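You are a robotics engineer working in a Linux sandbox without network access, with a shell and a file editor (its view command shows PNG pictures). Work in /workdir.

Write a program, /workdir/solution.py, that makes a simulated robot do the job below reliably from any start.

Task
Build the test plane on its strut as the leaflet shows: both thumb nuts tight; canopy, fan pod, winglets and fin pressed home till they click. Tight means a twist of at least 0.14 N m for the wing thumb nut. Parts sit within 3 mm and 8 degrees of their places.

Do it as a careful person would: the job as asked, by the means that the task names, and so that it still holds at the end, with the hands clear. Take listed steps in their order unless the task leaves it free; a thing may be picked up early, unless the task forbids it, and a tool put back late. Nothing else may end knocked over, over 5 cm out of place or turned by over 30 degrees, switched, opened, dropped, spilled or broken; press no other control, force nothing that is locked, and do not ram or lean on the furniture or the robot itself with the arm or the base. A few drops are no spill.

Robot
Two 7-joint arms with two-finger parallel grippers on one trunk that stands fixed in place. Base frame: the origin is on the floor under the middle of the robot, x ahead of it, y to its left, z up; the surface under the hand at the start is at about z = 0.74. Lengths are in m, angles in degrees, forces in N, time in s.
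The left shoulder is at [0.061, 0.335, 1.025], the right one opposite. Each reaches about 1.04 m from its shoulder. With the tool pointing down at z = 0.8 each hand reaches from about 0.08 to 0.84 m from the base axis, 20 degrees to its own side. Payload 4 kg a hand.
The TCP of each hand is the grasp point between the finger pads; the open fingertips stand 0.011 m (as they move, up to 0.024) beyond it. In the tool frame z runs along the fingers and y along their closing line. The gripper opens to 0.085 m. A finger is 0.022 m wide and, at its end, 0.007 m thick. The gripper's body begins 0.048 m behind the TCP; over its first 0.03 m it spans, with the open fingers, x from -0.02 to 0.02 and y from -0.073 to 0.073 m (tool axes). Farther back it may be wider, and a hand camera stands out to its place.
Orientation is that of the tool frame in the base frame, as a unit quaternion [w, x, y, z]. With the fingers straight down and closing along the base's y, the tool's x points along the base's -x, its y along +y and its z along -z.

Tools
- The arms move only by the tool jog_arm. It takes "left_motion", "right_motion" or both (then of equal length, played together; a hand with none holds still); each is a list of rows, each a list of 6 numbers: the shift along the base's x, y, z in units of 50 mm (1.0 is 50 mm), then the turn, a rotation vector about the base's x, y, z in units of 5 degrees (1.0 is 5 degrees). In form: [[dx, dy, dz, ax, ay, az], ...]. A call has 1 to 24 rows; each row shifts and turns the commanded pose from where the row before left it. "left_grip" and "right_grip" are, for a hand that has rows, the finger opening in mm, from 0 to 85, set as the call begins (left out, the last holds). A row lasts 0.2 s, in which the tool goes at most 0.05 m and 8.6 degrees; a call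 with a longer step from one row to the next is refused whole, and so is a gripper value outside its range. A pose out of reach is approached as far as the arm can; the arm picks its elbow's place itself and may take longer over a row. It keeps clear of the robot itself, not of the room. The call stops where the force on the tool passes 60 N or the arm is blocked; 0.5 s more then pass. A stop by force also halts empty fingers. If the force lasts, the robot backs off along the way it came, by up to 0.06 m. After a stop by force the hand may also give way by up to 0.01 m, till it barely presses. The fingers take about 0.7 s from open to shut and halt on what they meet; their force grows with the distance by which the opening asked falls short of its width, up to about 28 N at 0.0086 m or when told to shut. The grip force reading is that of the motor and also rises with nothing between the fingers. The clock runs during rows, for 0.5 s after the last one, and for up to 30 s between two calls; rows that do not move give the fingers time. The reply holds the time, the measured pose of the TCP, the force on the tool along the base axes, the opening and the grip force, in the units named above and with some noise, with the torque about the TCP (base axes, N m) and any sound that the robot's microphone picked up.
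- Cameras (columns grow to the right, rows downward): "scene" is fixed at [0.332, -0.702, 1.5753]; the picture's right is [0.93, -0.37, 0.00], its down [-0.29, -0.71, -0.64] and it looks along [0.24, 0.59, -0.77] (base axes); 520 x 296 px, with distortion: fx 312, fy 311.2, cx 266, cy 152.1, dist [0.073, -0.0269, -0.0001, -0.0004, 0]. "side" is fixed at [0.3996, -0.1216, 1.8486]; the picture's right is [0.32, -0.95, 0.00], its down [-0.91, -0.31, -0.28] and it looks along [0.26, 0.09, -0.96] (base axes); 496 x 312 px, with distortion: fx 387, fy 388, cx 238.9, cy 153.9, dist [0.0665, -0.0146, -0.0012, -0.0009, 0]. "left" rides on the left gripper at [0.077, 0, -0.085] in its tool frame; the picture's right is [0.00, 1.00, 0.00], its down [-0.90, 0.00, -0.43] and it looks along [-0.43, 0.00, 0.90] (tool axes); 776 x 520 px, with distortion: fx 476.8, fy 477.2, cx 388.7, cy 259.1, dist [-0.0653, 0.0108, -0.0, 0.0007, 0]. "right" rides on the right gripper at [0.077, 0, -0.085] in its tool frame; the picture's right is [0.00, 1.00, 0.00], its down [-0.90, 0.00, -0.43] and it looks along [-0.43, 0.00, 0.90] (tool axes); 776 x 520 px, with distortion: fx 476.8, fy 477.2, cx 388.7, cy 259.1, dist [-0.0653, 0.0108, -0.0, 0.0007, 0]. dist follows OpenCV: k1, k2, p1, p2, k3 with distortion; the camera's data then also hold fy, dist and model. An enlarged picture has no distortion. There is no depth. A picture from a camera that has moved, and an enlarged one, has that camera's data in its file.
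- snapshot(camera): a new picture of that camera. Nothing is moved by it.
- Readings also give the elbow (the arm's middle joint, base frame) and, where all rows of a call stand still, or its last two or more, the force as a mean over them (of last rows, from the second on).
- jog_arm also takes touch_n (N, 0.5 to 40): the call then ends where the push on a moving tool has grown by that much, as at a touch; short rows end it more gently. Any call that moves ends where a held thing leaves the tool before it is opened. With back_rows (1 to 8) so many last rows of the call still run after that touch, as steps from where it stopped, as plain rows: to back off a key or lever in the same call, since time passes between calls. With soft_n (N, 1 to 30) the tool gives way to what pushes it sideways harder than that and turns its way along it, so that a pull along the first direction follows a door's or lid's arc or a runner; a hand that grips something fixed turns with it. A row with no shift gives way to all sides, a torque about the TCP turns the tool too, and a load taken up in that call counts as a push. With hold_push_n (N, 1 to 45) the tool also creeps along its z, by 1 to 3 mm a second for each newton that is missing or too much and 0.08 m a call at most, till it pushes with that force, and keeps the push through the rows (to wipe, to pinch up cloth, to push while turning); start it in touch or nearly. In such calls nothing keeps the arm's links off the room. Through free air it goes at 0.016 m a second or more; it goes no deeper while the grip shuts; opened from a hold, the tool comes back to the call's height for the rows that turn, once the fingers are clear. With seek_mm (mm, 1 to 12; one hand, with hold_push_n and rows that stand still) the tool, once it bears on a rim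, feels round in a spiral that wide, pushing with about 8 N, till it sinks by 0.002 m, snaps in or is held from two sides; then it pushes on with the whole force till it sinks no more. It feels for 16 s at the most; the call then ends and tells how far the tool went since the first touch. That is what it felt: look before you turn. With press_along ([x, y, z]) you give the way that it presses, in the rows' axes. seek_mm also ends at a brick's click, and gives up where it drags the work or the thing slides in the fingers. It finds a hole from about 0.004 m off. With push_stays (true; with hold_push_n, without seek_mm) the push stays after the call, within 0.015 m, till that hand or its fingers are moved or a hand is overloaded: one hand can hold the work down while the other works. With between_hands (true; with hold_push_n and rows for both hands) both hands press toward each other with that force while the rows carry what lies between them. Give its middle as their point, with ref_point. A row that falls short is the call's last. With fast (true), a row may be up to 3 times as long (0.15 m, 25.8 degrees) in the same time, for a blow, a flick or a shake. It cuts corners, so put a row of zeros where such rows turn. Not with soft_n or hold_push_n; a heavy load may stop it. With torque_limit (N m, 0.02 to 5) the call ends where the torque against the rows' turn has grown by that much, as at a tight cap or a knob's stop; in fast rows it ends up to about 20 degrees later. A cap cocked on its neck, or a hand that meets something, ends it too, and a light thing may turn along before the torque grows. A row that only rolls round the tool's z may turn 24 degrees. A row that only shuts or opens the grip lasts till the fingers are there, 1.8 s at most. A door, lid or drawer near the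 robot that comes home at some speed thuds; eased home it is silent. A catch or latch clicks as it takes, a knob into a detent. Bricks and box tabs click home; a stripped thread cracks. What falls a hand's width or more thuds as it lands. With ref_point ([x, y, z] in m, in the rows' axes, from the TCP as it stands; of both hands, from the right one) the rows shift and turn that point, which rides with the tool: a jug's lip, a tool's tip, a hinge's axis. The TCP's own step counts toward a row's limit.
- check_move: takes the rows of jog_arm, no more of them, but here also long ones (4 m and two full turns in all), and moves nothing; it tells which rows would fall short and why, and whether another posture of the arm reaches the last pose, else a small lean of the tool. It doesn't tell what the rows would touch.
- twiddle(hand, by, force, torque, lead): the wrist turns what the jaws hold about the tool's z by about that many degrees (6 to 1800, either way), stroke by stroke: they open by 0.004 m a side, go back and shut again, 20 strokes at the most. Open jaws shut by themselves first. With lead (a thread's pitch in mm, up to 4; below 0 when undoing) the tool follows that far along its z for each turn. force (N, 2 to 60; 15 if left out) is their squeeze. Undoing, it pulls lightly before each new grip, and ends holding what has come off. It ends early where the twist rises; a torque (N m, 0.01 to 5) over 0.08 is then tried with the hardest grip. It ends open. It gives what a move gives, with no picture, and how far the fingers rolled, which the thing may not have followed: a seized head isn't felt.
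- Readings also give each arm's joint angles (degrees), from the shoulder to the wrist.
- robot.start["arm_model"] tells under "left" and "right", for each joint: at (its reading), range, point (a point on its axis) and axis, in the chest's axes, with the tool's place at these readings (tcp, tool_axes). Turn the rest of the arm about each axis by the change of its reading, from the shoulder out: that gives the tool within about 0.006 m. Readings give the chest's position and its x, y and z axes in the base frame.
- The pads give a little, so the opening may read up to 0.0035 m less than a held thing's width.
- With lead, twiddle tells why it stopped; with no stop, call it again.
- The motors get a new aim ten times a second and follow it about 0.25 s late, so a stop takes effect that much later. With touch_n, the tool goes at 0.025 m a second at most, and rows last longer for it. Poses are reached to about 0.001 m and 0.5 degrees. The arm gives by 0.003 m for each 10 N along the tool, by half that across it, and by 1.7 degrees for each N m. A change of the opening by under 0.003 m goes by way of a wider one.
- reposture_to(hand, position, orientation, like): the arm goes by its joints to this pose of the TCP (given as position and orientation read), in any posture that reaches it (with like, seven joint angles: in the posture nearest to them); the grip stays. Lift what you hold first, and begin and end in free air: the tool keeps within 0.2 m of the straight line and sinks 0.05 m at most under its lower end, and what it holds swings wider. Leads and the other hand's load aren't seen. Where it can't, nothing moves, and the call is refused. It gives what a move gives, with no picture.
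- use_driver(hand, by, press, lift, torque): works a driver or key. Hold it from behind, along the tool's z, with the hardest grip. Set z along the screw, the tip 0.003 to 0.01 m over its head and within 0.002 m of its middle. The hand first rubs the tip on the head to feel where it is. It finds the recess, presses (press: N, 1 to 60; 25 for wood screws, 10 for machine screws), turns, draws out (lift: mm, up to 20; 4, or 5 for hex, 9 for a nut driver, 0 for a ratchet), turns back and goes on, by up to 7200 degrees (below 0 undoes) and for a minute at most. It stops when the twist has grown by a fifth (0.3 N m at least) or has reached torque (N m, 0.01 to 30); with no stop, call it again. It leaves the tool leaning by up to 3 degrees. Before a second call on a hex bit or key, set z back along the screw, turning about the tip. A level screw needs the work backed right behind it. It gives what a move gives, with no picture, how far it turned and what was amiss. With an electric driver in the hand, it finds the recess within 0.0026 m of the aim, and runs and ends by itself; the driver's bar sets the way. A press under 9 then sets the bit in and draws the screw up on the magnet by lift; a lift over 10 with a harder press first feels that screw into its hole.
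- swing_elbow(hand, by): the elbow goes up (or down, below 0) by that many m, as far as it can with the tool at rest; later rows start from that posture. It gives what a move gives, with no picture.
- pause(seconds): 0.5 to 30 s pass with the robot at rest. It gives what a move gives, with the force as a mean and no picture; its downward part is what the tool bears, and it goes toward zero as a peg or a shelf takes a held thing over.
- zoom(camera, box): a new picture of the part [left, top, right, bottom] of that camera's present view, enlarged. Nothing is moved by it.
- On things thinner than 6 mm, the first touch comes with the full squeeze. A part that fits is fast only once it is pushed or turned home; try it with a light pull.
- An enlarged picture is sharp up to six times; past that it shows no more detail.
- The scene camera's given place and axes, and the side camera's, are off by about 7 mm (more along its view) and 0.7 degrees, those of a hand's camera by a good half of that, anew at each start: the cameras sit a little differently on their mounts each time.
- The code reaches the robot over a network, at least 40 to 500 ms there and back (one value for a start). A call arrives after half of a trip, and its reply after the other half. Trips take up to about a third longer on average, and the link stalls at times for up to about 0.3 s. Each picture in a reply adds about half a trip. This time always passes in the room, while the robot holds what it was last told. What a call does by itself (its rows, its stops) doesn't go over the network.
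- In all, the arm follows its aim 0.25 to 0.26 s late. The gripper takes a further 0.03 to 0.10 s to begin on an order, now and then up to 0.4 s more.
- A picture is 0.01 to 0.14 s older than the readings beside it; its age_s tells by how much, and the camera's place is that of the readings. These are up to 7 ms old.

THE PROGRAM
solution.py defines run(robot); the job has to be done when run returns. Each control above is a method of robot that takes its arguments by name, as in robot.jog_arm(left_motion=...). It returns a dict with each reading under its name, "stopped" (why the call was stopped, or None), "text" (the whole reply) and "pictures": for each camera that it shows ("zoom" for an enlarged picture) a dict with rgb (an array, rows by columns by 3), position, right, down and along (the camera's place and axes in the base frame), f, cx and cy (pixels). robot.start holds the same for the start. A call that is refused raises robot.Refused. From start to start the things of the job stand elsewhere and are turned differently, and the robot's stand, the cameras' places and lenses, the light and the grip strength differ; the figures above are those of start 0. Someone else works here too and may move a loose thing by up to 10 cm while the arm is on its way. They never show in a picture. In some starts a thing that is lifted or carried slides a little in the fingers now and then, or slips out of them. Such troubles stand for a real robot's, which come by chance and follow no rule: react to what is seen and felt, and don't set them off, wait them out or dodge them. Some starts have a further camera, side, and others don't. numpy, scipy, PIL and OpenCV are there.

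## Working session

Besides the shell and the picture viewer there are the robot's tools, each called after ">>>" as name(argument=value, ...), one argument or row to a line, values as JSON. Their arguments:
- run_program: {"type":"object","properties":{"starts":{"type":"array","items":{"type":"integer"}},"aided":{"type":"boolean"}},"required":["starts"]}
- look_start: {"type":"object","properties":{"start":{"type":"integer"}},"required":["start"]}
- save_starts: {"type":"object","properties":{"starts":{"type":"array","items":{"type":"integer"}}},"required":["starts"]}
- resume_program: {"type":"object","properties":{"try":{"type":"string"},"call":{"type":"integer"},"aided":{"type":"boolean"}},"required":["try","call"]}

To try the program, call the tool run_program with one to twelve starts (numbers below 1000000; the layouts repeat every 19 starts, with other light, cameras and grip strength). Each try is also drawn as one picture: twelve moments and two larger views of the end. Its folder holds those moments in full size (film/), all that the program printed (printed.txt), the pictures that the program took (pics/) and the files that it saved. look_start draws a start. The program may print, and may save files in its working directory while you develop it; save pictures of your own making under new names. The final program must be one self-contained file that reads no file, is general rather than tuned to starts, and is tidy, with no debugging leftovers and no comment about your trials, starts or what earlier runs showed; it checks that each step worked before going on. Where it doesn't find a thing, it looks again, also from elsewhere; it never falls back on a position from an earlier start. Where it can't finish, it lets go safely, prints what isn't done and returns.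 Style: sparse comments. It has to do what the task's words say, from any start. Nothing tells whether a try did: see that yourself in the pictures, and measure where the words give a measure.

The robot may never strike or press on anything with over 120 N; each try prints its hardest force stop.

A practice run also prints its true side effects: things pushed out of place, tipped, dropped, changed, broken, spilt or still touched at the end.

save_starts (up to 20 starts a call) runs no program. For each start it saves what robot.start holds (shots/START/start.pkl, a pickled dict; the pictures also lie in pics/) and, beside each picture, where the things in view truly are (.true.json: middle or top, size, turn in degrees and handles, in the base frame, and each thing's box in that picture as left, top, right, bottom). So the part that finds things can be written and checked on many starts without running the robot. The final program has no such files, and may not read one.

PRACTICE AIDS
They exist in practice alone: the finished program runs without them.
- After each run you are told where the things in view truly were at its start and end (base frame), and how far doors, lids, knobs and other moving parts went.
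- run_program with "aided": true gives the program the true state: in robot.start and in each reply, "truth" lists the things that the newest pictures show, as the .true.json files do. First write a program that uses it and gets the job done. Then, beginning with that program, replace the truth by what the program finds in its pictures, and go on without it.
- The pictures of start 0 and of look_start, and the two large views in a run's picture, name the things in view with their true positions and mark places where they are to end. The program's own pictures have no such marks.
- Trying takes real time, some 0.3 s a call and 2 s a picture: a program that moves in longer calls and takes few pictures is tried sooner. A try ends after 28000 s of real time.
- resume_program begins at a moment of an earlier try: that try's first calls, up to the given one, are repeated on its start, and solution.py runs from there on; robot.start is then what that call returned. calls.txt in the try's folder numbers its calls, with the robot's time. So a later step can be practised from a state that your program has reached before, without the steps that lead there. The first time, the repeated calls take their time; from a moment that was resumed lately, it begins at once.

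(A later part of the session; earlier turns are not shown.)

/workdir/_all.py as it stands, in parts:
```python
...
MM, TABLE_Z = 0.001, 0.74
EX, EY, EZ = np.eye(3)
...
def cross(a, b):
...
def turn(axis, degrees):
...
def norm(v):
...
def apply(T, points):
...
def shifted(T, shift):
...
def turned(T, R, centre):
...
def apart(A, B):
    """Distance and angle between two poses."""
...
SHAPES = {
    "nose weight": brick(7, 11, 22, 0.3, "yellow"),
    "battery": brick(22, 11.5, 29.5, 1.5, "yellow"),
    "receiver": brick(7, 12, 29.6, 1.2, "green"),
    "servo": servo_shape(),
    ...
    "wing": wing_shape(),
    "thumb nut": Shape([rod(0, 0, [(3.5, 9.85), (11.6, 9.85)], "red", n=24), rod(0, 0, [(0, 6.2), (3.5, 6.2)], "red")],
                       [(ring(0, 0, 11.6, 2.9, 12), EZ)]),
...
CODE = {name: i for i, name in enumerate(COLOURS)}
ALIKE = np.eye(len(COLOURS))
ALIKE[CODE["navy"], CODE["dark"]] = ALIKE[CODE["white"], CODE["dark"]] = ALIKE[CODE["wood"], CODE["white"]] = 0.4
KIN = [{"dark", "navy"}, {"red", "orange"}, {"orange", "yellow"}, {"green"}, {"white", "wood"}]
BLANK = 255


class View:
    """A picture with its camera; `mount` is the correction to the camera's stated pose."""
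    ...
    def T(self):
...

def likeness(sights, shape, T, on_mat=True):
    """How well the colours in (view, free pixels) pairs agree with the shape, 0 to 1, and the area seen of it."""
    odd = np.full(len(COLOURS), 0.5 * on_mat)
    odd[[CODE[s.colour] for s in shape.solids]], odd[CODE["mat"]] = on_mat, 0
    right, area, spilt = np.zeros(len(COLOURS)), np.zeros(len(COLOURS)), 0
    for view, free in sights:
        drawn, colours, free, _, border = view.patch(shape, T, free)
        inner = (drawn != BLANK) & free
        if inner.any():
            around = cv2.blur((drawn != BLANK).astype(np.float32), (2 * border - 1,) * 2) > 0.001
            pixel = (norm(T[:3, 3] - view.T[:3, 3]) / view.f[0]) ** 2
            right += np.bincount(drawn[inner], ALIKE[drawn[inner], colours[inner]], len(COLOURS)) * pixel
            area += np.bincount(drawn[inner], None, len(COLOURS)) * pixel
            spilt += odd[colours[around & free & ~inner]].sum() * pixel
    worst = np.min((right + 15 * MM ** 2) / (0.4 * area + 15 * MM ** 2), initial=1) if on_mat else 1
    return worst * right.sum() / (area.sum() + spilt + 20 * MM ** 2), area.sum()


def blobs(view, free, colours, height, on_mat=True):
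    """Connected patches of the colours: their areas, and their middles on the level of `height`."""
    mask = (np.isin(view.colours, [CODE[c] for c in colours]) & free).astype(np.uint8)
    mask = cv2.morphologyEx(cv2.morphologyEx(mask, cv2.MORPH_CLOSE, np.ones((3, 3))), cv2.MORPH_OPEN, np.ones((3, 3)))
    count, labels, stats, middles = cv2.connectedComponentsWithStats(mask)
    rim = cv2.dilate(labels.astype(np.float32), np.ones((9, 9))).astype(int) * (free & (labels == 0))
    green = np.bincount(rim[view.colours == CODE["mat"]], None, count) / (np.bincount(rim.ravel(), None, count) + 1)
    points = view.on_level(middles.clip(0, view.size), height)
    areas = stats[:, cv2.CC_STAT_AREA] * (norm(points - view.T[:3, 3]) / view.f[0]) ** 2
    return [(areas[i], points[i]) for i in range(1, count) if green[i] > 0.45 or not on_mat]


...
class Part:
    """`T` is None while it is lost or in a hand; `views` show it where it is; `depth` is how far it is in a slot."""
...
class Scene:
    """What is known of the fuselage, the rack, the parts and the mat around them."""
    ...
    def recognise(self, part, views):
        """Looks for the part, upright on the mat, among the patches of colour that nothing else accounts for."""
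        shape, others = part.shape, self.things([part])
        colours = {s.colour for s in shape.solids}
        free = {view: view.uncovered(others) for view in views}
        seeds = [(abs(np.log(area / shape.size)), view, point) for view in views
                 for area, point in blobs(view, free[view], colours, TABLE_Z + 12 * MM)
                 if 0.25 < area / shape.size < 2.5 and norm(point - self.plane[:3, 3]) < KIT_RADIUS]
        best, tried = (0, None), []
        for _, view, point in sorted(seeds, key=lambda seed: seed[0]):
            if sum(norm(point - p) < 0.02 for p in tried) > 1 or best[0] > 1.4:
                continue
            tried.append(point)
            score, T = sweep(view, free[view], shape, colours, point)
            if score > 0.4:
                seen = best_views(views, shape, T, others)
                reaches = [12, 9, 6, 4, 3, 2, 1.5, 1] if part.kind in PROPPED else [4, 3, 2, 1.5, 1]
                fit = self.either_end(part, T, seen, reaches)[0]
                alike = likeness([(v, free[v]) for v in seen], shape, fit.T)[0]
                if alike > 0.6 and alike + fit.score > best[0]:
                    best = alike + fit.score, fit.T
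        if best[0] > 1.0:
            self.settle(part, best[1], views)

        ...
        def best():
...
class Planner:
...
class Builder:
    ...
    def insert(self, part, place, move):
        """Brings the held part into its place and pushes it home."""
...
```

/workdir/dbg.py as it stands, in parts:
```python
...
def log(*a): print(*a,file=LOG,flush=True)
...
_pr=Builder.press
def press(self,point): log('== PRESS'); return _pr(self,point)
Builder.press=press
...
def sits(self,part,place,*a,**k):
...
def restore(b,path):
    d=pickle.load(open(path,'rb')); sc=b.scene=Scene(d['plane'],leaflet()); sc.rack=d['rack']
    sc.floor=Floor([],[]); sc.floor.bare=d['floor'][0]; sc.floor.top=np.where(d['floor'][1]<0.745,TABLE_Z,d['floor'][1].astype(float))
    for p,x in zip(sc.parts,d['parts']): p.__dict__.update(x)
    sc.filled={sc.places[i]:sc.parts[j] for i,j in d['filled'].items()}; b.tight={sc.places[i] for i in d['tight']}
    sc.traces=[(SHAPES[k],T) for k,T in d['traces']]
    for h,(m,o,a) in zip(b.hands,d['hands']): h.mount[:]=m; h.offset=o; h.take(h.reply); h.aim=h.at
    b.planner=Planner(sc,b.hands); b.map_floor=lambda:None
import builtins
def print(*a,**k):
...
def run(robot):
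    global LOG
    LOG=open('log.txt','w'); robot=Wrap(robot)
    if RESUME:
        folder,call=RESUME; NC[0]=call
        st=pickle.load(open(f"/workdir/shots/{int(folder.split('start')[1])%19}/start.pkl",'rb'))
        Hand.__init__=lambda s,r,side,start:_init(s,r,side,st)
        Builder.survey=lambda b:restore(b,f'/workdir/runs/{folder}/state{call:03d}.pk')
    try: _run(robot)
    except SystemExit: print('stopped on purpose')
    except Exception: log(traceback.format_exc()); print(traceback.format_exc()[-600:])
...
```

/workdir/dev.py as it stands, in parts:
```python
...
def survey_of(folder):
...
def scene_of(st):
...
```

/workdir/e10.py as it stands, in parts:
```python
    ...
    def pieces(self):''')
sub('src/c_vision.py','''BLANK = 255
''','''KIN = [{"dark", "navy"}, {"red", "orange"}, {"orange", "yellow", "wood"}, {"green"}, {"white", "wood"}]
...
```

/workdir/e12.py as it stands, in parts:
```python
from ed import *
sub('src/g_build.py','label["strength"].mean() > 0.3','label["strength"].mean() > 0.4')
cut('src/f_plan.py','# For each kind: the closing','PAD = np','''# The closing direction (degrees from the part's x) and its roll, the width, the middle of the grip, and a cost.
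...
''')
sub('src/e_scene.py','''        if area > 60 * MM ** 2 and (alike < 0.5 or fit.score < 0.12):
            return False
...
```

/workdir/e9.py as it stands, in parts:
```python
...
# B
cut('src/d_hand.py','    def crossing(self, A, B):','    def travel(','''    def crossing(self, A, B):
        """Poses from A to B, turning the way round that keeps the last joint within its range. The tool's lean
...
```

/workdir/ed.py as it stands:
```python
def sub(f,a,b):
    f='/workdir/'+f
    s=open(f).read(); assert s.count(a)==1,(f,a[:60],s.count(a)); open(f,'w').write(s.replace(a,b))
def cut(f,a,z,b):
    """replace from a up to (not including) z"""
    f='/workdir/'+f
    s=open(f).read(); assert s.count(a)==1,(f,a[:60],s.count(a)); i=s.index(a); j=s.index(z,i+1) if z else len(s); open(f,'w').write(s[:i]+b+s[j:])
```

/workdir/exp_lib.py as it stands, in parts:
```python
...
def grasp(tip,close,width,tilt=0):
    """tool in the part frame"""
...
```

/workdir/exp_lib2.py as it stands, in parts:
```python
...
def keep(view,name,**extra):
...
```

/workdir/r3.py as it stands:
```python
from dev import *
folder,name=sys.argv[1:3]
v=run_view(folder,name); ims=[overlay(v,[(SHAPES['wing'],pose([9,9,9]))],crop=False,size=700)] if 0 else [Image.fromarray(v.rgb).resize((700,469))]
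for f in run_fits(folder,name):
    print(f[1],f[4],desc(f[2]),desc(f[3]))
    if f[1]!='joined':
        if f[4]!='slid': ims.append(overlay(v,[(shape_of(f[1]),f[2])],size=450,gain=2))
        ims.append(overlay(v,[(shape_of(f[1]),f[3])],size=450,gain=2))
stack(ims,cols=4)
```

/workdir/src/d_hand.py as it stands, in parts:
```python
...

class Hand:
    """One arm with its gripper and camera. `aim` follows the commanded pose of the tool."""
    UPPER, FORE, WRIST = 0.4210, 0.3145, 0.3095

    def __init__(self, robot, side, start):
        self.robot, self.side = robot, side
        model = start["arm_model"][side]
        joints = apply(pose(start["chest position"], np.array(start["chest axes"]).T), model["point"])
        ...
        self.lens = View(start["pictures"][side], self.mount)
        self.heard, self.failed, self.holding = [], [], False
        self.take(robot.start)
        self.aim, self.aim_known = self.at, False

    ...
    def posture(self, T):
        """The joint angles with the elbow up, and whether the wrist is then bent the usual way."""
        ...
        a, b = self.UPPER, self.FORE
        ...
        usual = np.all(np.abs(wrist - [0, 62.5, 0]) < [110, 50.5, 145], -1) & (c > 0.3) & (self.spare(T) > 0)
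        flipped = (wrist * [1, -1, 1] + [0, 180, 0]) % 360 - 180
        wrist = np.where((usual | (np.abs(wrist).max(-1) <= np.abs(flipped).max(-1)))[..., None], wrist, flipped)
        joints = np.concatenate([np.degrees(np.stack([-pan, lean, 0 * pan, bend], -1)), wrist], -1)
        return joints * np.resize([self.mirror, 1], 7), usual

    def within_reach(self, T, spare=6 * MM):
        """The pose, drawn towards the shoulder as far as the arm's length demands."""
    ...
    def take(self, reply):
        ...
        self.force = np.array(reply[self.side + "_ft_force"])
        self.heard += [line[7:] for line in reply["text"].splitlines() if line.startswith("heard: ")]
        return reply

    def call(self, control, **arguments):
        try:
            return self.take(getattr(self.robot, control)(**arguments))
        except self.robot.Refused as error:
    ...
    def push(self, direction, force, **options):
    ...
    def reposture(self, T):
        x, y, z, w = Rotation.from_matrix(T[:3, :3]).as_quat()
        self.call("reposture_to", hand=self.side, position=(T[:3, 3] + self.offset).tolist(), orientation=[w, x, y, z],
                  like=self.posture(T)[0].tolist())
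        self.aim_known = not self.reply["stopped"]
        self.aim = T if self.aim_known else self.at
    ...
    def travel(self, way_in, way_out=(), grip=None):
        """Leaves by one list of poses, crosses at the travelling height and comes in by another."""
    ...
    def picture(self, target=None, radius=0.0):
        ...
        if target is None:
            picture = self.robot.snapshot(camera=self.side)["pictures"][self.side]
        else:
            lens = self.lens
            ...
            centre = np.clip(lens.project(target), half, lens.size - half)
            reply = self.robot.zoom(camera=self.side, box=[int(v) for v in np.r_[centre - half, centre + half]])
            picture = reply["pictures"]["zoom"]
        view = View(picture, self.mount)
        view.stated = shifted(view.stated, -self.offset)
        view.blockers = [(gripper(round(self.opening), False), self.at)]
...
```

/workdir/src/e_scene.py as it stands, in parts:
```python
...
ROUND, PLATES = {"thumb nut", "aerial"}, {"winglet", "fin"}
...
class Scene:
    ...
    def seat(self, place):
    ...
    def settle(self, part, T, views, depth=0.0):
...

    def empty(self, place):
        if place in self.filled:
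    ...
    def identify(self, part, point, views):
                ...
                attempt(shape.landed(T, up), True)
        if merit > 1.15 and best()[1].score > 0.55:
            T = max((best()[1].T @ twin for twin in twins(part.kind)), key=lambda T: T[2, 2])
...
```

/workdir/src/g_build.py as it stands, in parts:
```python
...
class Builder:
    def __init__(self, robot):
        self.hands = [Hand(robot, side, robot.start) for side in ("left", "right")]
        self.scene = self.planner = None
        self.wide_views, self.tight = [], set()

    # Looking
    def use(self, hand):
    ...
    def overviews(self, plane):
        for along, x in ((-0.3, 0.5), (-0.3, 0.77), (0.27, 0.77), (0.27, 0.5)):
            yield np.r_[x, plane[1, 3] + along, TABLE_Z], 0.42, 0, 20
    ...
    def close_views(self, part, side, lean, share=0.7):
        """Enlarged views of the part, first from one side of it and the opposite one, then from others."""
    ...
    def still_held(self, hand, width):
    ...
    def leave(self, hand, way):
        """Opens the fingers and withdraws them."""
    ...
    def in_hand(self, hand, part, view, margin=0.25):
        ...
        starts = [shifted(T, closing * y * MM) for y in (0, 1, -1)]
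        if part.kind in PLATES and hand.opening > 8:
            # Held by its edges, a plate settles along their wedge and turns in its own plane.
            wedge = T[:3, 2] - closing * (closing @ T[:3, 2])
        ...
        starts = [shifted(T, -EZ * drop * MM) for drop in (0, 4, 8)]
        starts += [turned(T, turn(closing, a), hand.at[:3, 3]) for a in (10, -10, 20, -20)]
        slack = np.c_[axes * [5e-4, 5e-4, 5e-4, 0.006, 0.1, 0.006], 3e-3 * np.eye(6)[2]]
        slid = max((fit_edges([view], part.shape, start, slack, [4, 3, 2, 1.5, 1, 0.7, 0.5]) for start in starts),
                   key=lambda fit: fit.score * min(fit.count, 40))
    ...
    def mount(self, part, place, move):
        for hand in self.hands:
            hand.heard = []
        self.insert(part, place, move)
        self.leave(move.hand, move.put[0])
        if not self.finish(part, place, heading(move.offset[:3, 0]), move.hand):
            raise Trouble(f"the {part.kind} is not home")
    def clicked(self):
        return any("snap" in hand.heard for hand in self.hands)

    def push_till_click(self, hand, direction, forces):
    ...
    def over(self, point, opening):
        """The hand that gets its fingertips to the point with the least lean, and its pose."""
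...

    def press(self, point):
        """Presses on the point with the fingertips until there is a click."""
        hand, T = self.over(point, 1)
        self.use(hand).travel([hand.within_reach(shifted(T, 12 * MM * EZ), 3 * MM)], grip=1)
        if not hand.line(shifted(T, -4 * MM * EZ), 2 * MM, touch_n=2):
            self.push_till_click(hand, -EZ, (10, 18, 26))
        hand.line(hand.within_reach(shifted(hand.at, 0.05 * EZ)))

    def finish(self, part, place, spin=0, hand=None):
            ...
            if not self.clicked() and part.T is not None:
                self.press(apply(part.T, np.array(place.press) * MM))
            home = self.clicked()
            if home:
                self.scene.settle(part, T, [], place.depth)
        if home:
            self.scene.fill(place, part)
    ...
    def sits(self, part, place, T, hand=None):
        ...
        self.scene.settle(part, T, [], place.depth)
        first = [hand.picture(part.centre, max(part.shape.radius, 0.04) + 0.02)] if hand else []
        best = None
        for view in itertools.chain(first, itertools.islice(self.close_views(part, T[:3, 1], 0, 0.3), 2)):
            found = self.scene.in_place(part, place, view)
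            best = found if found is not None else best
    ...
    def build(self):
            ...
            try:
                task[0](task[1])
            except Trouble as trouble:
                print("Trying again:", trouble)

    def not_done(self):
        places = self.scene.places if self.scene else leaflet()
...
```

View /workdir/pics/m.png

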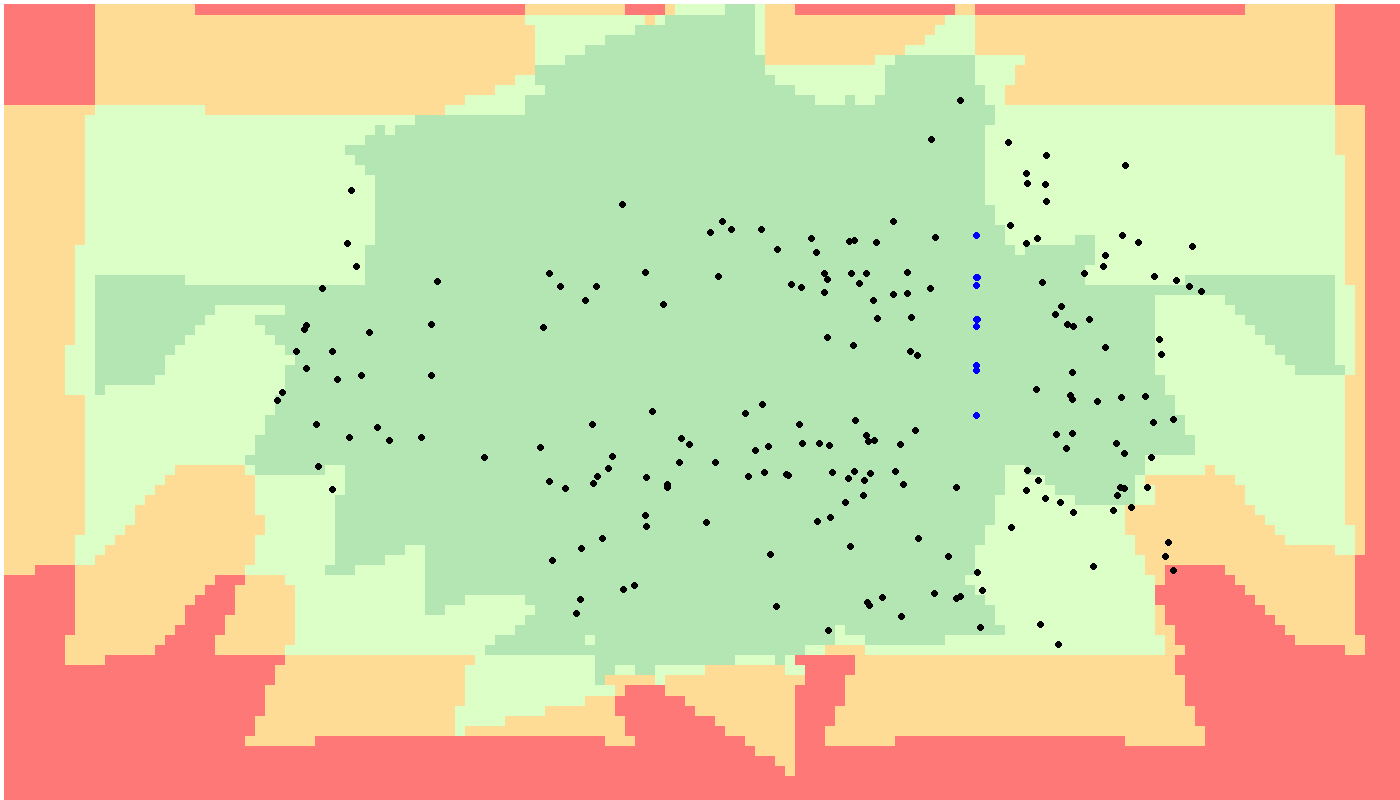

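```bash
cd /workdir && cp -r src old/src_033 && python3 - <<'E'
from ed import *
sub('src/c_vision.py','''ALIKE[CODE["navy"], CODE["dark"]] = ALIKE[CODE["white"], CODE["dark"]] = ALIKE[CODE["wood"], CODE["white"]] = 0.4
KIN = [{"dark", "navy"}, {"red", "orange"}, {"orange", "yellow"}, {"green"}, {"white", "wood"}]
''','''ALIKE[CODE["navy"], CODE["dark"]] = ALIKE[CODE["white"], CODE["dark"]] = ALIKE[CODE["wood"], CODE["white"]] = 0.4
# Glare makes yellow look as pale as wood.
ALIKE[CODE["yellow"], CODE["wood"]] = 0.7
KIN = [{"dark", "navy"}, {"red", "orange"}, {"orange", "yellow"}, {"yellow", "wood"}, {"green"}, {"white", "wood"}]
''')
sub('src/c_vision.py','''def likeness(sights''','''def shades(colours):
    """The codes under which the colours may show."""
    return np.flatnonzero(ALIKE[[CODE[c] for c in colours]].max(0) > 0.5)


def likeness(sights''')
sub('src/c_vision.py','''np.isin(view.colours, [CODE[c] for c in colours]) & free''','''np.isin(view.colours, shades(colours)) & free''')
E
cat > /tmp/ph.py <<'E'
import sys; sys.path.insert(0,'/workdir')
from dev import *
import _all, inspect, textwrap
src=textwrap.dedent(inspect.getsource(Scene.recognise)).replace('if best[0] > 1.0:','self.best=best\n    if best[0] > 1.0:')
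exec(src,_all.__dict__); Scene.recognise=_all.recognise
def one(folder):
    try: st,V=survey_of(folder)
    except Exception as e: return folder,None
    if len(V)<10: return folder,None
    sc=scene_of(st); out=[]
    for kind in ('servo','nose weight','battery','receiver','thumb nut','canopy','fan pod'):
        p=[p for p in sc.parts if p.kind==kind][-1]; T=p.T; p.T=None; sc.recognise(p,V); a=sc.best[0]
        err=None if T is None or p.T is None else round(apart(T,p.T)[0]*1000)
        q=Part(kind); sc.recognise(q,V); out.append(f"{kind[:5]} {a:.2f}{'' if err==0 else '('+str(err)+')'}/{sc.best[0]:.2f}")
    return folder,' '.join(out)
from multiprocessing import Pool
fs=[f.split('/')[-1] for f in sorted(glob.glob('/workdir/runs/0[123]*'))]
with Pool(os.cpu_count()) as P:
    for f,o in P.imap(one,fs):
        if o: print(f,o,flush=True)
E
nproc; time python3 /tmp/ph.py
```

```text
2
019_start3 servo 1.23(1)/0.00 nose  1.33/0.00 batte 1.52/0.00 recei 1.53/0.00 thumb 1.29/0.00 canop 1.48(1)/0.00 fan p 1.20/0.00
020_start3 servo 1.20/0.00 nose  1.32/0.00 batte 1.52/0.00 recei 1.61/0.00 thumb 1.27/0.00 canop 1.51(1)/0.00 fan p 1.17/0.00
022_start0 servo 1.12/0.00 nose  1.13/0.00 batte 1.44/0.00 recei 1.38/0.00 thumb 1.21/0.00 canop 1.53/0.00 fan p 1.32/0.00
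022_start16 servo 1.19/0.00 nose  1.23/0.00 batte 1.38/0.00 recei 1.49/0.00 thumb 1.28/0.00 canop 1.54/0.00 fan p 1.46/0.87
022_start2 servo 0.98(None)/0.98 nose  1.05/0.00 batte 1.28/0.00 recei 1.23(1)/0.00 thumb 1.28/0.00 canop 1.55/0.00 fan p 1.35/0.00
022_start7 servo 1.23/0.94 nose  1.31/0.00 batte 1.38/0.00 recei 1.43/0.00 thumb 1.37/0.00 canop 1.42/0.00 fan p 1.16/0.00
024_start19 servo 1.19(1)/0.82 nose  1.25/0.00 batte 1.45/0.00 recei 1.52/0.00 thumb 1.28/0.00 canop 1.66/0.00 fan p 1.39/1.04
024_start21 servo 1.15/0.00 nose  1.07/0.00 batte 1.23/0.00 recei 1.26/0.00 thumb 1.27/0.00 canop 1.66/0.00 fan p 1.24/0.00
024_start26 servo 1.16/0.93 nose  1.29/0.00 batte 1.29/0.00 recei 1.28(1)/0.00 thumb 1.34/0.00 canop 1.46/0.00 fan p 1.24/0.00
024_start29 servo 1.15/0.00 nose  1.24/0.00 batte 1.34/0.00 recei 1.40/0.00 thumb 1.38/0.00 canop 1.59/0.00 fan p 1.47/0.00
025_start22 servo 1.19/0.00 nose  1.36/0.00 batte 1.53/0.00 recei 1.52/0.00 thumb 1.26/0.00 canop 1.44/0.00 fan p 1.14/0.00
025_start28 servo 1.26/0.00 nose  1.36/0.00 batte 1.42/0.00 recei 1.41/0.00 thumb 1.21/0.00 canop 1.48/0.00 fan p 1.32/0.00
028_start38 servo 1.14/0.00 nose  1.22(None)/0.00 batte 1.41/0.00 recei 1.54/0.00 thumb 1.37/0.00 canop 1.68/0.00 fan p 1.36/0.00
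028_start42 servo 1.07/0.00 nose  1.14/0.00 batte 1.26/0.00 recei 1.36/0.00 thumb 1.35/0.00 canop 1.44/0.00 fan p 1.36/0.00
028_start44 servo 1.07/0.00 nose  1.31/0.00 batte 1.45/0.00 recei 1.30/0.00 thumb 1.28/0.00 canop 1.42/0.00 fan p 1.29/0.00
028_start47 servo 0.00(None)/0.00 nose  1.25/0.00 batte 1.32/0.00 recei 1.35/0.00 thumb 1.11/0.00 canop 1.53/0.00 fan p 1.22/0.00
032_start47 servo 0.00(None)/0.00 nose  1.27/0.00 batte 1.32/0.00 recei 1.34/0.00 thumb 1.12/0.00 canop 1.55/0.00 fan p 1.26/0.00
032_start49 servo 1.08/0.00 nose  1.38/0.00 batte 1.29/0.00 recei 1.41/0.00 thumb 1.31/0.00 canop 1.47/0.00 fan p 1.40/0.00
033_start51 servo 1.28/0.00 nose  1.32/0.00 batte 1.29/0.00 recei 1.35/0.00 thumb 1.35/0.00 canop 1.58/0.00 fan p 1.17/0.00
033_start52 servo 0.95(None)/0.95 nose  1.08(1)/0.00 batte 1.40/0.00 recei 1.37/0.00 thumb 1.29/0.00 canop 1.44/0.00 fan p 1.27/0.00
033_start53 servo 1.07/0.83 nose  1.16/0.00 batte 1.32/0.00 recei 1.46/0.00 thumb 1.17/0.00 canop 1.49/0.00 fan p 1.20/0.00
033_start55 servo 1.08/0.00 nose  1.19/0.00 batte 1.39/0.00 recei 1.33/0.00 thumb 1.18/0.00 canop 1.51/0.00 fan p 1.25/0.00
033_start56 servo 1.22/0.00 nose  1.25/0.00 batte 1.37/0.00 recei 1.53/0.00 thumb 1.36/0.00 canop 1.59/0.00 fan p 1.16/0.00
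real	2m37.768s
user	4m11.099s
sys	0m48.076s
```

```bash
cd /workdir && grep -h 'FOUND\|NOT IDENT' runs/02[4-9]*/log.txt runs/03*/log.txt | sed 's/up \[[^]]*\]//' | cut -c1-150 | sort -k3,4 | head -90; grep -n 'recognise servo\|sightings\|guesses\|FOUND\|IDENT' runs/032_start47/log.txt | cut -c1-200 | head -20
```

```text
!! NOT IDENTIFIED battery [616.1 232.8 852. ]  tilt 60 score 0.20 alike 0.30 4.5s true ([0.622, 0.233, 0.837], 75.0, 47)
!! NOT IDENTIFIED battery [616.1 232.8 852. ]  tilt 60 score 0.21 alike 0.29 2.1s true ([0.622, 0.233, 0.837], 75.0, 47)
!! NOT IDENTIFIED battery [642.3 235.7 835.7]  tilt 60 score 0.15 alike 0.05 7.4s true ([0.622, 0.233, 0.837], 75.0, 47)
!! NOT IDENTIFIED battery [642.3 235.7 835.7]  tilt 60 score 0.15 alike 0.06 4.6s true ([0.622, 0.233, 0.837], 75.0, 47)
!! NOT IDENTIFIED canopy [387.  111.3 764.7]  tilt 120 score 0.19 alike 0.41 10.5s true ([0.393, 0.079, 0.752], -57.0, 180)
!! NOT IDENTIFIED canopy [387.  111.3 764.7]  tilt 120 score 0.19 alike 0.41 10.8s true ([0.393, 0.079, 0.752], -57.0, 180)
!! NOT IDENTIFIED fan pod [537.9 257.8 763.2]  tilt 180 score 0.11 alike 0.35 3.5s true ([0.916, -0.317, 0.757], 16.0, 105)
!! NOT IDENTIFIED fan pod [537.9 257.8 763.2]  tilt 180 score 0.12 alike 0.35 4.2s true ([0.916, -0.317, 0.757], 16.0, 105)
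!! NOT IDENTIFIED fan pod [708.3 252.  759.3]  tilt 120 score 0.07 alike 0.32 2.1s true ([0.916, -0.317, 0.757], 16.0, 105)
!! NOT IDENTIFIED fan pod [708.3 252.  759.3]  tilt 120 score 0.07 alike 0.32 5.5s true ([0.916, -0.317, 0.757], 16.0, 105)
!! NOT IDENTIFIED fan pod [759.8 141.1 842.9]  tilt 30 score 0.05 alike 0.05 3.4s true ([0.916, -0.317, 0.757], 16.0, 105)
!! NOT IDENTIFIED fan pod [759.8 141.1 842.9]  tilt 30 score 0.05 alike 0.05 7.8s true ([0.916, -0.317, 0.757], 16.0, 105)
!! NOT IDENTIFIED fin [ 515.7 -583.6  772.8]  tilt 30 score 0.24 alike 0.31 9.8s true ([0.585, -0.137, 0.779], -90.0, 0)
!! NOT IDENTIFIED fin [ 515.7 -583.6  772.8]  tilt 30 score 0.25 alike 0.31 3.5s true ([0.585, -0.137, 0.779], -90.0, 0)
!! NOT IDENTIFIED fin [ 662.8 -499.6  769. ]  tilt 150 score 0.15 alike 0.85 6.6s true ([0.585, -0.137, 0.779], -90.0, 0)
!! NOT IDENTIFIED fin [ 662.8 -499.6  769. ]  tilt 150 score 0.16 alike 0.85 8.5s true ([0.585, -0.137, 0.779], -90.0, 0)
!! NOT IDENTIFIED fin [ 772.5 -637.6  806.4]  tilt 30 score 0.32 alike 0.47 5.8s true ([0.585, -0.137, 0.779], -90.0, 0)
!! NOT IDENTIFIED fin [ 772.5 -637.6  806.4]  tilt 30 score 0.33 alike 0.47 3.7s true ([0.585, -0.137, 0.779], -90.0, 0)
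!! NOT IDENTIFIED servo [ 624.  -103.1  820.4]  tilt 0 score 0.10 alike 0.43 1.4s true ([0.625, -0.066, 0.82], -90.0, 0)
!! NOT IDENTIFIED servo [ 624.9 -102.6  819.8]  tilt 0 score 0.13 alike 0.00 2.4s true ([0.625, -0.066, 0.82], -90.0, 0)
!! NOT IDENTIFIED servo [538.1 239.3 749.3]  tilt 0 score 0.10 alike 0.38 12.0s true ([0.625, -0.066, 0.82], -90.0, 0)
!! NOT IDENTIFIED servo [540.9 238.5 752. ]  tilt 0 score 0.08 alike 0.41 16.0s true ([0.625, -0.066, 0.82], -90.0, 0)
!! NOT IDENTIFIED servo [584.4 345.3 748. ]  tilt 0 score 0.03 alike 0.32 6.6s true ([0.625, -0.066, 0.82], -90.0, 0)
!! NOT IDENTIFIED servo [584.5 345.4 750.4]  tilt 0 score 0.02 alike 0.32 8.5s true ([0.763, -0.244, 0.755], -36.0, 0)
!! NOT IDENTIFIED servo [584.5 345.6 748.5]  tilt 0 score 0.02 alike 0.32 7.3s true ([0.625, -0.066, 0.82], -90.0, 0)
!! NOT IDENTIFIED servo [665.3 345.6 747.3]  tilt 0 score 0.03 alike 0.33 7.6s true ([0.625, -0.066, 0.82], -90.0, 0)
!! NOT IDENTIFIED servo [665.6 345.5 747. ]  tilt 0 score 0.02 alike 0.33 5.9s true ([0.625, -0.066, 0.82], -90.0, 0)
!! NOT IDENTIFIED servo [708.9 255.1 737.9]  tilt 0 score 0.17 alike 0.51 11.2s true ([0.625, -0.066, 0.82], -90.0, 0)
!! NOT IDENTIFIED servo [710.6 254.5 739.2]  tilt 0 score 0.11 alike 0.47 10.5s true ([0.625, -0.066, 0.82], -90.0, 0)
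== FOUND aerial [ 750.7 -342.1  746.1]  tilt 94 score 0.80 alike 0.89 5.7s true ([0.75, -0.342, 0.745], -153.0, 94)
== FOUND aerial [ 761.8 -336.   745.5]  tilt 94 score 0.83 alike 0.91 3.2s true ([0.762, -0.336, 0.745], 16.0, 94)
== FOUND battery [ 526.3 -149.3  755. ]  tilt 0 score 0.84 alike 0.97 9.8s true None
== FOUND battery [544.9 -22.9 754.9]  tilt 0 score 0.70 alike 0.95 6.2s true ([0.545, -0.023, 0.755], -152.0, 0)
== FOUND battery [638.6  16.7 754.8]  tilt 0 score 0.81 alike 0.97 7.5s true None
== FOUND battery [638.8  16.9 754.8]  tilt 0 score 0.82 alike 0.97 7.4s true None
== FOUND battery [725.9  76.1 754.8]  tilt 0 score 0.62 alike 0.96 7.8s true ([0.726, 0.076, 0.755], -111.0, 0)
== FOUND canopy [387.3  86.7 753.9]  tilt 172 score 0.54 alike 0.69 7.4s true ([0.393, 0.079, 0.752], -57.0, 180)
== FOUND canopy [392.4  79.1 754.2]  tilt 172 score 0.74 alike 0.74 6.5s true ([0.393, 0.079, 0.752], -57.0, 180)
== FOUND canopy [502.4  87.  751.4]  tilt 0 score 0.83 alike 0.90 5.6s true ([0.503, 0.087, 0.752], 81.0, 0)
== FOUND fan pod [554.  252.2 752.3]  tilt 73 score 0.82 alike 0.94 6.8s true ([0.554, 0.253, 0.752], 167.0, 75)
== FOUND fin [ 547.7 -318.5  757.3]  tilt 109 score 0.87 alike 0.95 11.8s true ([0.548, -0.319, 0.756], -28.0, 108)
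== FOUND fin [ 547.9 -318.7  757.2]  tilt 109 score 0.83 alike 0.95 6.9s true ([0.548, -0.319, 0.756], -28.0, 108)
== FOUND fin [ 548.  -318.6  757. ]  tilt 109 score 0.81 alike 0.96 9.1s true ([0.548, -0.319, 0.756], -28.0, 108)
== FOUND fin [ 584.8 -142.4  795.1]  tilt 118 score 0.74 alike 0.48 6.3s true ([0.585, -0.137, 0.779], -90.0, 0)
== FOUND fin [ 665.1 -500.2  765. ]  tilt 80 score 0.41 alike 0.85 5.5s true ([0.585, -0.137, 0.779], -90.0, 0)
== FOUND fin [467.2 -98.3 742.7]  tilt 90 score 0.92 alike 0.81 20.1s true ([0.467, -0.098, 0.742], -36.0, 90)
== FOUND fin [467.2 -98.5 742.5]  tilt 90 score 0.89 alike 0.83 11.2s true ([0.467, -0.098, 0.742], -36.0, 90)
== FOUND nose weight [ 581.2 -482.3  751.1]  tilt 0 score 0.83 alike 0.78 7.4s true None
== FOUND nose weight [ 634.3 -147.7  753.3]  tilt 77 score 0.60 alike 0.85 6.3s true ([0.636, -0.145, 0.747], 83.0, 90)
== FOUND nose weight [ 635.6 -145.   747.8]  tilt 89 score 0.86 alike 0.93 7.6s true ([0.636, -0.145, 0.747], 83.0, 90)
== FOUND nose weight [ 636.  -142.3  757.1]  tilt 34 score 0.61 alike 0.74 6.3s true ([0.636, -0.145, 0.747], 83.0, 90)
== FOUND receiver [ 482.7 -225.5  751.1]  tilt 85 score 0.47 alike 0.89 3.4s true ([0.484, -0.225, 0.747], -137.0, 90)
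== FOUND receiver [ 483.3 -225.3  750.2]  tilt 82 score 0.53 alike 0.89 6.4s true ([0.484, -0.225, 0.747], -137.0, 90)
== FOUND receiver [ 483.4 -224.6  747.6]  tilt 87 score 0.86 alike 0.95 6.6s true ([0.484, -0.225, 0.747], -137.0, 90)
== FOUND servo [ 429.9 -482.   755.1]  tilt 0 score 0.74 alike 0.67 5.9s true ([0.43, -0.482, 0.755], -143.0, 0)
== FOUND servo [ 503.5 -100.8  755. ]  tilt 0 score 0.77 alike 0.74 5.1s true ([0.504, -0.101, 0.755], -158.0, 0)
== FOUND servo [ 518.9 -139.1  753.8]  tilt 162 score 0.43 alike 0.91 12.1s true ([0.338, -0.088, 0.746], 12.0, 90)
== FOUND servo [ 739.5 -241.6  746.4]  tilt 89 score 0.85 alike 0.82 14.0s true ([0.739, -0.242, 0.746], 23.0, 90)
== FOUND servo [ 739.9 -204.   746.4]  tilt 90 score 0.87 alike 0.87 9.8s true ([0.74, -0.204, 0.746], 85.0, 90)
== FOUND servo [358.5 -29.3 746.3]  tilt 90 score 0.81 alike 0.83 10.0s true ([0.358, -0.03, 0.746], -63.0, 90)
== FOUND servo [559.7 -96.9 754.8]  tilt 0 score 0.78 alike 0.85 7.6s true ([0.56, -0.097, 0.755], -80.0, 0)
== FOUND servo [585.9 348.2 752.5]  tilt 148 score 0.55 alike 0.70 7.7s true ([0.625, -0.066, 0.82], -90.0, 0)
== FOUND servo [664.7 342.5 752.6]  tilt 148 score 0.55 alike 0.71 8.0s true ([0.763, -0.244, 0.755], -36.0, 0)
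== FOUND thumb nut [ 608.4 -167.   829.7]  tilt 82 score 0.54 alike 0.72 9.4s true ([0.608, -0.172, 0.831], 129.0, 0)
== FOUND thumb nut [345.1 -25.4 745.9]  tilt 0 score 0.86 alike 0.93 7.9s true ([0.346, -0.026, 0.746], 21.0, 0)
== FOUND thumb nut [345.2  62.7 748.7]  tilt 56 score 0.62 alike 0.93 8.2s true ([0.346, 0.062, 0.748], 165.0, 43)
== FOUND thumb nut [433.7 -66.5 747.1]  tilt 2 score 0.90 alike 0.94 6.9s true None
== FOUND thumb nut [469.3 -17.8 748.1]  tilt 54 score 0.57 alike 0.96 3.0s true ([0.468, -0.018, 0.746], -94.0, 0)
== FOUND thumb nut [590.8 134.8 838.4]  tilt 54 score 0.84 alike 0.91 4.6s true ([0.591, 0.135, 0.838], 136.0, 55)
== FOUND thumb nut [599.5 139.9 836.7]  tilt 53 score 0.56 alike 0.96 6.4s true ([0.598, 0.14, 0.836], 127.0, 0)
== FOUND thumb nut [635.4 -15.7 838.2]  tilt 34 score 0.91 alike 0.95 5.0s true ([0.635, -0.016, 0.838], 88.0, 33)
== FOUND thumb nut [665.7 157.  838.3]  tilt 45 score 0.86 alike 0.93 7.9s true ([0.666, 0.157, 0.838], 33.0, 43)
== FOUND thumb nut [672.9 195.6 749.4]  tilt 88 score 0.91 alike 0.94 3.6s true ([0.673, 0.195, 0.749], -151.0, 90)
== FOUND thumb nut [704.3 -84.9 746. ]  tilt 0 score 0.85 alike 0.93 5.2s true ([0.704, -0.085, 0.746], -83.0, 0)
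== FOUND winglet [ 433.7 -120.7  742.8]  tilt 89 score 0.84 alike 0.97 12.0s true ([0.435, -0.122, 0.742], -165.0, 90)
== FOUND winglet [ 433.7 -120.8  742.8]  tilt 90 score 0.84 alike 0.96 8.8s true ([0.435, -0.122, 0.742], -165.0, 90)
== FOUND winglet [ 433.8 -120.8  742.9]  tilt 90 score 0.84 alike 0.97 9.5s true ([0.435, -0.122, 0.742], -165.0, 90)
== FOUND winglet [ 433.9 -120.8  742.9]  tilt 89 score 0.85 alike 0.97 10.3s true ([0.435, -0.122, 0.742], -165.0, 90)
== FOUND winglet [ 434.9 -119.5  742.7]  tilt 90 score 0.83 alike 0.97 7.9s true ([0.436, -0.12, 0.742], -164.0, 90)
== FOUND winglet [ 437.  -117.8  743.1]  tilt 89 score 0.85 alike 0.97 16.8s true ([0.438, -0.118, 0.742], -163.0, 90)
== FOUND winglet [ 611.5 -151.6  743.1]  tilt 89 score 0.87 alike 0.97 8.5s true ([0.612, -0.152, 0.742], -93.0, 90)
== FOUND winglet [ 630.1 -138.1  771.5]  tilt 0 score 0.96 alike 0.94 2.7s true ([0.63, -0.139, 0.77], -90.0, 0)
== FOUND winglet [ 673.  -138.3  771.3]  tilt 0 score 0.95 alike 0.95 2.9s true ([0.673, -0.139, 0.77], -90.0, 0)
== FOUND winglet [447.4 125.1 742.6]  tilt 89 score 0.77 alike 0.96 13.6s true ([0.448, 0.124, 0.742], 38.0, 90)
== FOUND winglet [448.1 125.5 742.7]  tilt 89 score 0.75 alike 0.96 8.1s true ([0.449, 0.125, 0.742], 39.0, 90)
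== FOUND winglet [448.3 125.4 742. ]  tilt 93 score 0.78 alike 0.97 7.7s true ([0.449, 0.125, 0.742], 39.0, 90)
== FOUND winglet [448.3 125.7 742.5]  tilt 88 score 0.83 alike 0.97 6.5s true ([0.449, 0.125, 0.742], 39.0, 90)
== FOUND winglet [537.9  21.7 742.3]  tilt 87 score 0.80 alike 0.96 7.2s true ([0.539, 0.022, 0.742], -68.0, 90)
== FOUND winglet [550.9 -16.3 747.2]  tilt 126 score 0.94 alike 0.94 5.2s true ([0.551, -0.017, 0.747], 112.0, 127)
55:  recognise servo 14 () {} [ 761.9 -196.2  740. ] [49.1  0.  -0. ] 1.6s
56:  recognise servo 14 () {} [368.4  12.4 740. ] [109.9   0.    0. ] 1.3s
```

```bash
cd /workdir && python3 - <<'E'
from ed import *
D='src/d_hand.py'; G='src/g_build.py'; S='src/e_scene.py'
sub(D,'''class Hand:
    """One arm with its gripper and camera. `aim` follows the commanded pose of the tool."""
    UPPER, FORE, WRIST = 0.4210, 0.3145, 0.3095

    def __init__(self, robot, side, start):
        self.robot, self.side = robot, side
''','''def flipped(wrist):
    """The other set of wrist angles that gives the same turn."""
    return (wrist * [1, -1, 1] + [0, 180, 0]) % 360 - 180


class Ear:
    """Counts the catches that have clicked and not popped open again."""

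    def __init__(self):
        self.clicks = 0

    def listen(self, reply):
        for line in reply["text"].splitlines():
            if line.startswith("heard: "):
                self.clicks += line.count("snap") - line.count("pop")
        return reply


class Hand:
    """One arm with its gripper and camera. `aim` follows the commanded pose of the tool."""
    UPPER, FORE, WRIST = 0.4210, 0.3145, 0.3095

    def __init__(self, robot, side, start, ear):
        self.robot, self.side, self.ear = robot, side, ear
''')
sub(D,'''        self.heard, self.failed, self.holding = [], [], False
''','''        self.failed, self.holding = [], False
''')
sub(D,'''        flipped = (wrist * [1, -1, 1] + [0, 180, 0]) % 360 - 180
        wrist = np.where((usual | (np.abs(wrist).max(-1) <= np.abs(flipped).max(-1)))[..., None], wrist, flipped)
''','''        keep = usual | (np.abs(wrist).max(-1) <= np.abs(flipped(wrist)).max(-1))
        wrist = np.where(keep[..., None], wrist, flipped(wrist))
''')
sub(D,'''        self.heard += [line[7:] for line in reply["text"].splitlines() if line.startswith("heard: ")]
        return reply
''','''        return reply
''')
sub(D,'''return self.take(getattr(self.robot, control)(**arguments))''','''return self.take(self.ear.listen(getattr(self.robot, control)(**arguments)))''')
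sub(D,'''        self.call("reposture_to", hand=self.side, position=(T[:3, 3] + self.offset).tolist(), orientation=[w, x, y, z],
                  like=self.posture(T)[0].tolist())
''','''        goal = dict(hand=self.side, position=(T[:3, 3] + self.offset).tolist(), orientation=[w, x, y, z])
        joints = self.posture(T)[0]
        try:
            self.call("reposture_to", like=joints.tolist(), **goal)
        except Trouble:
            self.call("reposture_to", like=[*joints[:4].tolist(), *flipped(joints[4:]).tolist()], **goal)
''')
sub(D,'''            picture = self.robot.snapshot(camera=self.side)["pictures"][self.side]
''','''            reply, name = self.robot.snapshot(camera=self.side), self.side
''')
sub(D,'''            reply = self.robot.zoom(camera=self.side, box=[int(v) for v in np.r_[centre - half, centre + half]])
            picture = reply["pictures"]["zoom"]
        view = View(picture, self.mount)
''','''            reply, name = self.robot.zoom(camera=self.side, box=[int(v) for v in np.r_[centre - half, centre + half]]), "zoom"
        view = View(self.ear.listen(reply)["pictures"][name], self.mount)
''')
sub(G,'''        self.hands = [Hand(robot, side, robot.start) for side in ("left", "right")]
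        self.scene = self.planner = None
        self.wide_views, self.tight = [], set()
''','''        self.ear = Ear()
        self.hands = [Hand(robot, side, robot.start, self.ear) for side in ("left", "right")]
        self.scene = self.planner = None
        self.wide_views, self.tight = [], set()
''')
sub(G,'''((-0.3, 0.5), (-0.3, 0.77), (0.27, 0.77), (0.27, 0.5))''','''((-0.43, 0.42), (-0.27, 0.5), (-0.3, 0.77), (0.27, 0.77), (0.29, 0.48))''')
sub(G,'''        for hand in self.hands:
            hand.heard = []
        self.insert(part, place, move)
        self.leave(move.hand, move.put[0])
''','''        self.ear.clicks = min(self.ear.clicks, self.scene.catches())
        self.insert(part, place, move)
        if move.hand.force[2] < -2:
            move.hand.push(-EZ, 2)
        self.leave(move.hand, move.put[0])
''')
sub(G,'''        return any("snap" in hand.heard for hand in self.hands)
''','''        return self.ear.clicks > self.scene.catches()
''')
sub(S,'''    def empty(self, place):''','''    def catches(self):
        return sum(place.clicks for place in self.filled)

    def empty(self, place):''')
E
grep -n 'clicked\|heard' src/*.py
```

```text
src/d_hand.py:32:    """Counts the catches that have clicked and not popped open again."""
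src/d_hand.py:39:            if line.startswith("heard: "):
src/g_build.py:295:                if feel and (hand.at - goal)[:3, 3] @ up > (2 * MM if place.clicks else 0.6 * travel) and not self.clicked():
src/g_build.py:299:                if height < 0.6 * travel or self.clicked():
src/g_build.py:301:                    if self.clicked() or not place.clicks or (attempt and feel):
src/g_build.py:316:    def clicked(self):
src/g_build.py:322:            if not self.clicked() and (hand.at - start)[:3, 3] @ direction < 0.012:
src/g_build.py:346:        home = (place.clicks and self.clicked()) or self.sits(part, place, T, hand)
src/g_build.py:348:            if not self.clicked() and part.T is not None:
src/g_build.py:350:            home = self.clicked()
src/g_build.py:356:                hand.heard, hand.failed = [], []
```

```bash
cd /workdir && python3 - <<'E'
from ed import *
D='src/d_hand.py'; G='src/g_build.py'; S='src/e_scene.py'
sub(G,'''        starts += [turned(T, turn(closing, a), hand.at[:3, 3]) for a in (10, -10, 20, -20)]
        slack = np.c_[axes * [5e-4, 5e-4, 5e-4, 0.006, 0.1, 0.006], 3e-3 * np.eye(6)[2]]
''','''        starts += [turned(T, turn(closing, a), hand.at[:3, 3]) for a in (10, -10, 20, -20) if not edge_on]
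        slack = np.c_[axes * [5e-4, 5e-4, 5e-4, 0.006, 0.006 if edge_on else 0.1, 0.006], 3e-3 * np.eye(6)[2]]
''')
sub(G,'''        if part.kind in PLATES and hand.opening > 8:
''','''        edge_on = part.kind in PLATES and hand.opening < 8
        if part.kind in PLATES and not edge_on:
''')
sub(G,'''                if feel and (hand.at - goal)[:3, 3] @ up > (2 * MM if place.clicks else 0.6 * travel) and not self.clicked():
                    hand.push(-up, 8, seek_mm=2.5)
                    self.still_held(hand, move.grasp.width)
                height = (hand.at - goal)[:3, 3] @ up
                if height < 0.6 * travel or self.clicked():
''','''                touch = (hand.at - goal)[:3, 3] @ up
                if feel and touch > (2 * MM if place.clicks else 0.6 * travel) and not self.clicked():
                    hand.push(-up, 8, seek_mm=2.5)
                    self.still_held(hand, move.grasp.width)
                height, aside = (hand.at - goal)[:3, 3] @ up, norm(cross((hand.at - goal)[:3, 3], up))
                if self.clicked() or (height < max(0.6 * travel, touch - 0.5 * travel) and aside < 5 * MM):
''')
sub(G,'''        """Presses on the point with the fingertips until there is a click."""
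        hand, T = self.over(point, 1)
        self.use(hand).travel([hand.within_reach(shifted(T, 12 * MM * EZ), 3 * MM)], grip=1)
        if not hand.line(shifted(T, -4 * MM * EZ), 2 * MM, touch_n=2):
            self.push_till_click(hand, -EZ, (10, 18, 26))
        hand.line(hand.within_reach(shifted(hand.at, 0.05 * EZ)))
''','''        """Presses on the part with the fingertips until there is a click."""
        hand, T = self.over(apply(part.T, np.array(place.press) * MM), 1)
        self.use(hand).travel([hand.within_reach(shifted(T, 12 * MM * EZ), 3 * MM)], grip=1)
        if hand.line(shifted(T, -4 * MM * EZ), 2 * MM, touch_n=2):
            part.doubts += 1
        else:
            self.push_till_click(hand, -EZ, (10, 18, 26))
        hand.line(hand.within_reach(shifted(hand.at, 0.05 * EZ)))
'''.replace('''        if hand.line(shifted(T, -4 * MM * EZ), 2 * MM, touch_n=2):
            part.doubts += 1
        else:
''','''        if not hand.line(shifted(T, -4 * MM * EZ), 2 * MM, touch_n=2):
'''))
sub(G,'def press(self, point):','def press(self, part, place):')
sub(G,'''                self.press(apply(part.T, np.array(place.press) * MM))
            home = self.clicked()
            if home:
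                self.scene.settle(part, T, [], place.depth)
''','''                self.press(part, place)
            home = self.clicked()
            if home:
                self.scene.settle(part, T, [], place.depth)
            elif part.T is not None:
                self.sits(part, place, T)
''')
sub(G,'''                hand.heard, hand.failed = [], []
        return home
''','''                hand.failed = []
        return home

    def recheck(self):
        """After a catch has popped, presses the part home again or counts it as not mounted."""
        scene = self.scene
        for place, part in list(scene.filled.items()):
            if place.clicks and self.ear.clicks < scene.catches():
                if self.sits(part, place, scene.seat(place)):
                    self.press(part, place)
                else:
                    scene.empty(place)
        self.ear.clicks = max(self.ear.clicks, scene.catches())
''')
sub(G,'''        first = [hand.picture(part.centre, max(part.shape.radius, 0.04) + 0.02)] if hand else []
        best = None
        for view in itertools.chain(first, itertools.islice(self.close_views(part, T[:3, 1], 0, 0.3), 2)):
''','''        plate, best = part.kind in PLATES, None
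        first = [hand.picture(part.centre, max(part.shape.radius, 0.04) + 0.02)] if hand and not plate else []
        for view in itertools.chain(first, itertools.islice(self.close_views(part, T[:3, 1], -25 * plate, 0.3), 2)):
''')
sub(G,'''            try:
                task[0](task[1])
            except Trouble as trouble:
                print("Trying again:", trouble)
''','''            for action in functools.partial(*task), self.recheck:
                try:
                    action()
                except Trouble as trouble:
                    print("Trying again:", trouble)
''')
sub(S,'''        if merit > 1.15 and best()[1].score > 0.55:''','''        if merit > (1.15 if part.sought else 1.35) and best()[1].score > 0.55:''')
sub('dbg.py','''def press(self,point): log('== PRESS'); return _pr(self,point)''','''def press(self,*a): log('== PRESS'); return _pr(self,*a)''')
sub('dbg.py','''lambda s,r,side,start:_init(s,r,side,st)''','''lambda s,r,side,start,ear:_init(s,r,side,st,ear)''')
sub('dbg.py','''    b.planner=Planner(sc,b.hands); b.map_floor''','''    b.ear.clicks=sc.catches(); b.planner=Planner(sc,b.hands); b.map_floor''')
E
grep -n 'Hand(' sim_*.py r3.py; sed -n 1,40p sim_plan.py
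```

```text
sim_plan.py:13:    hands=[Hand(robot,side,st) for side in('left','right')]
from dev import *
class FakeRobot:
    def __init__(s,start): s.start=start
def fake_floor(F):
    fl=Floor([],[]); P=apply(inv(F),fl.points)/MM; x,y=P[...,0],P[...,1]
    mat=(np.abs(y)<405)&(x<580)&(x>-900)
    taken=~mat|((np.abs(x)<205)&(y<-200))
    for cx,cy,a,b in((268,87,24,7),(268,-87,24,7),(359,41,17,5),(359,-41,17,5)): taken|=(np.abs(x-cx)<a)&(np.abs(y-cy)<b)
    taken|=(x<-645)&(np.abs(y)<120)
    fl.bare=~taken&(fl.points[...,0]>0.3); fl.raise_over(taken); return fl
def world(s):
    parts,F=true_things(s); st=pk(f'shots/{s}/start.pkl'); robot=FakeRobot(st)
    hands=[Hand(robot,side,st) for side in('left','right')]
    sc=Scene(F,leaflet()); sc.floor=fake_floor(F); sc.rack=F@pose([-0.276,0.04,-0.08])
    for p,(_,slot) in zip(sc.parts[-4:],RACK_SLOTS): p.T=sc.rack@slot; p.depth=RACK_DEPTH
    if s==5: parts.append(('thumb nut',pose([0.718,0.188,0.74]),0))
    for n,T,tl in parts:
        p=[p for p in sc.parts if p.kind==n and p.T is None]
        if not p: continue
        if tl>0:
            T=turned(T,turn(T[:3,1],tl*{(2,'tailplane'):-1}.get((s,n),1)),apply(T,p[0].shape.middle)); T=shifted(T,EZ*max(0,0.74-apply(T,p[0].shape.corners)[:,2].min()))
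        else: T=shifted(T,EZ*((0.74 if T[2,3]<0.748 else 0.754)-T[2,3]))
        p[0].T=T
    return sc,hands
def tell(m,part): 
    t=lambda w:f"{angle(w.poses[0][:3,2],-EZ):.0f}"
    return f"{m.hand.side[0]}{'' if m.offset is not None else '>relay'} w{m.grasp.width:.0f} {t(m.pick[0])}/{t(m.put[0])}"+(f" roll{angle(m.offset[:3,2],EZ):.0f}" if m.offset is not None and m.offset[2,2]<0.9999 else '')+f" c{m.cost:.1f}"+('*' if len(m.pick[1].poses)>2 else '')
def play(sc,hands):
    pl=Planner(sc,hands); out=[]
    for place in sc.places:
        for k in range(6):
            c=pl.choose(place)
            if not c: out.append(place.kind.upper()+' FAIL'); break
            p,m=c
            if m.cost>1.5 or m.offset is None: out.append(p.kind+' '+tell(m,p)+('' if m.grasp.square else ' skew'))
            p.T=m.landing
            if m.offset is not None: break
        if not c or m.offset is None: p=[p for p in sc.parts if p.kind==place.kind and not p.mounted][0]
        p.T=sc.seat(place); p.mounted=True; sc.filled[place]=p
    return ' | '.join(out)
```

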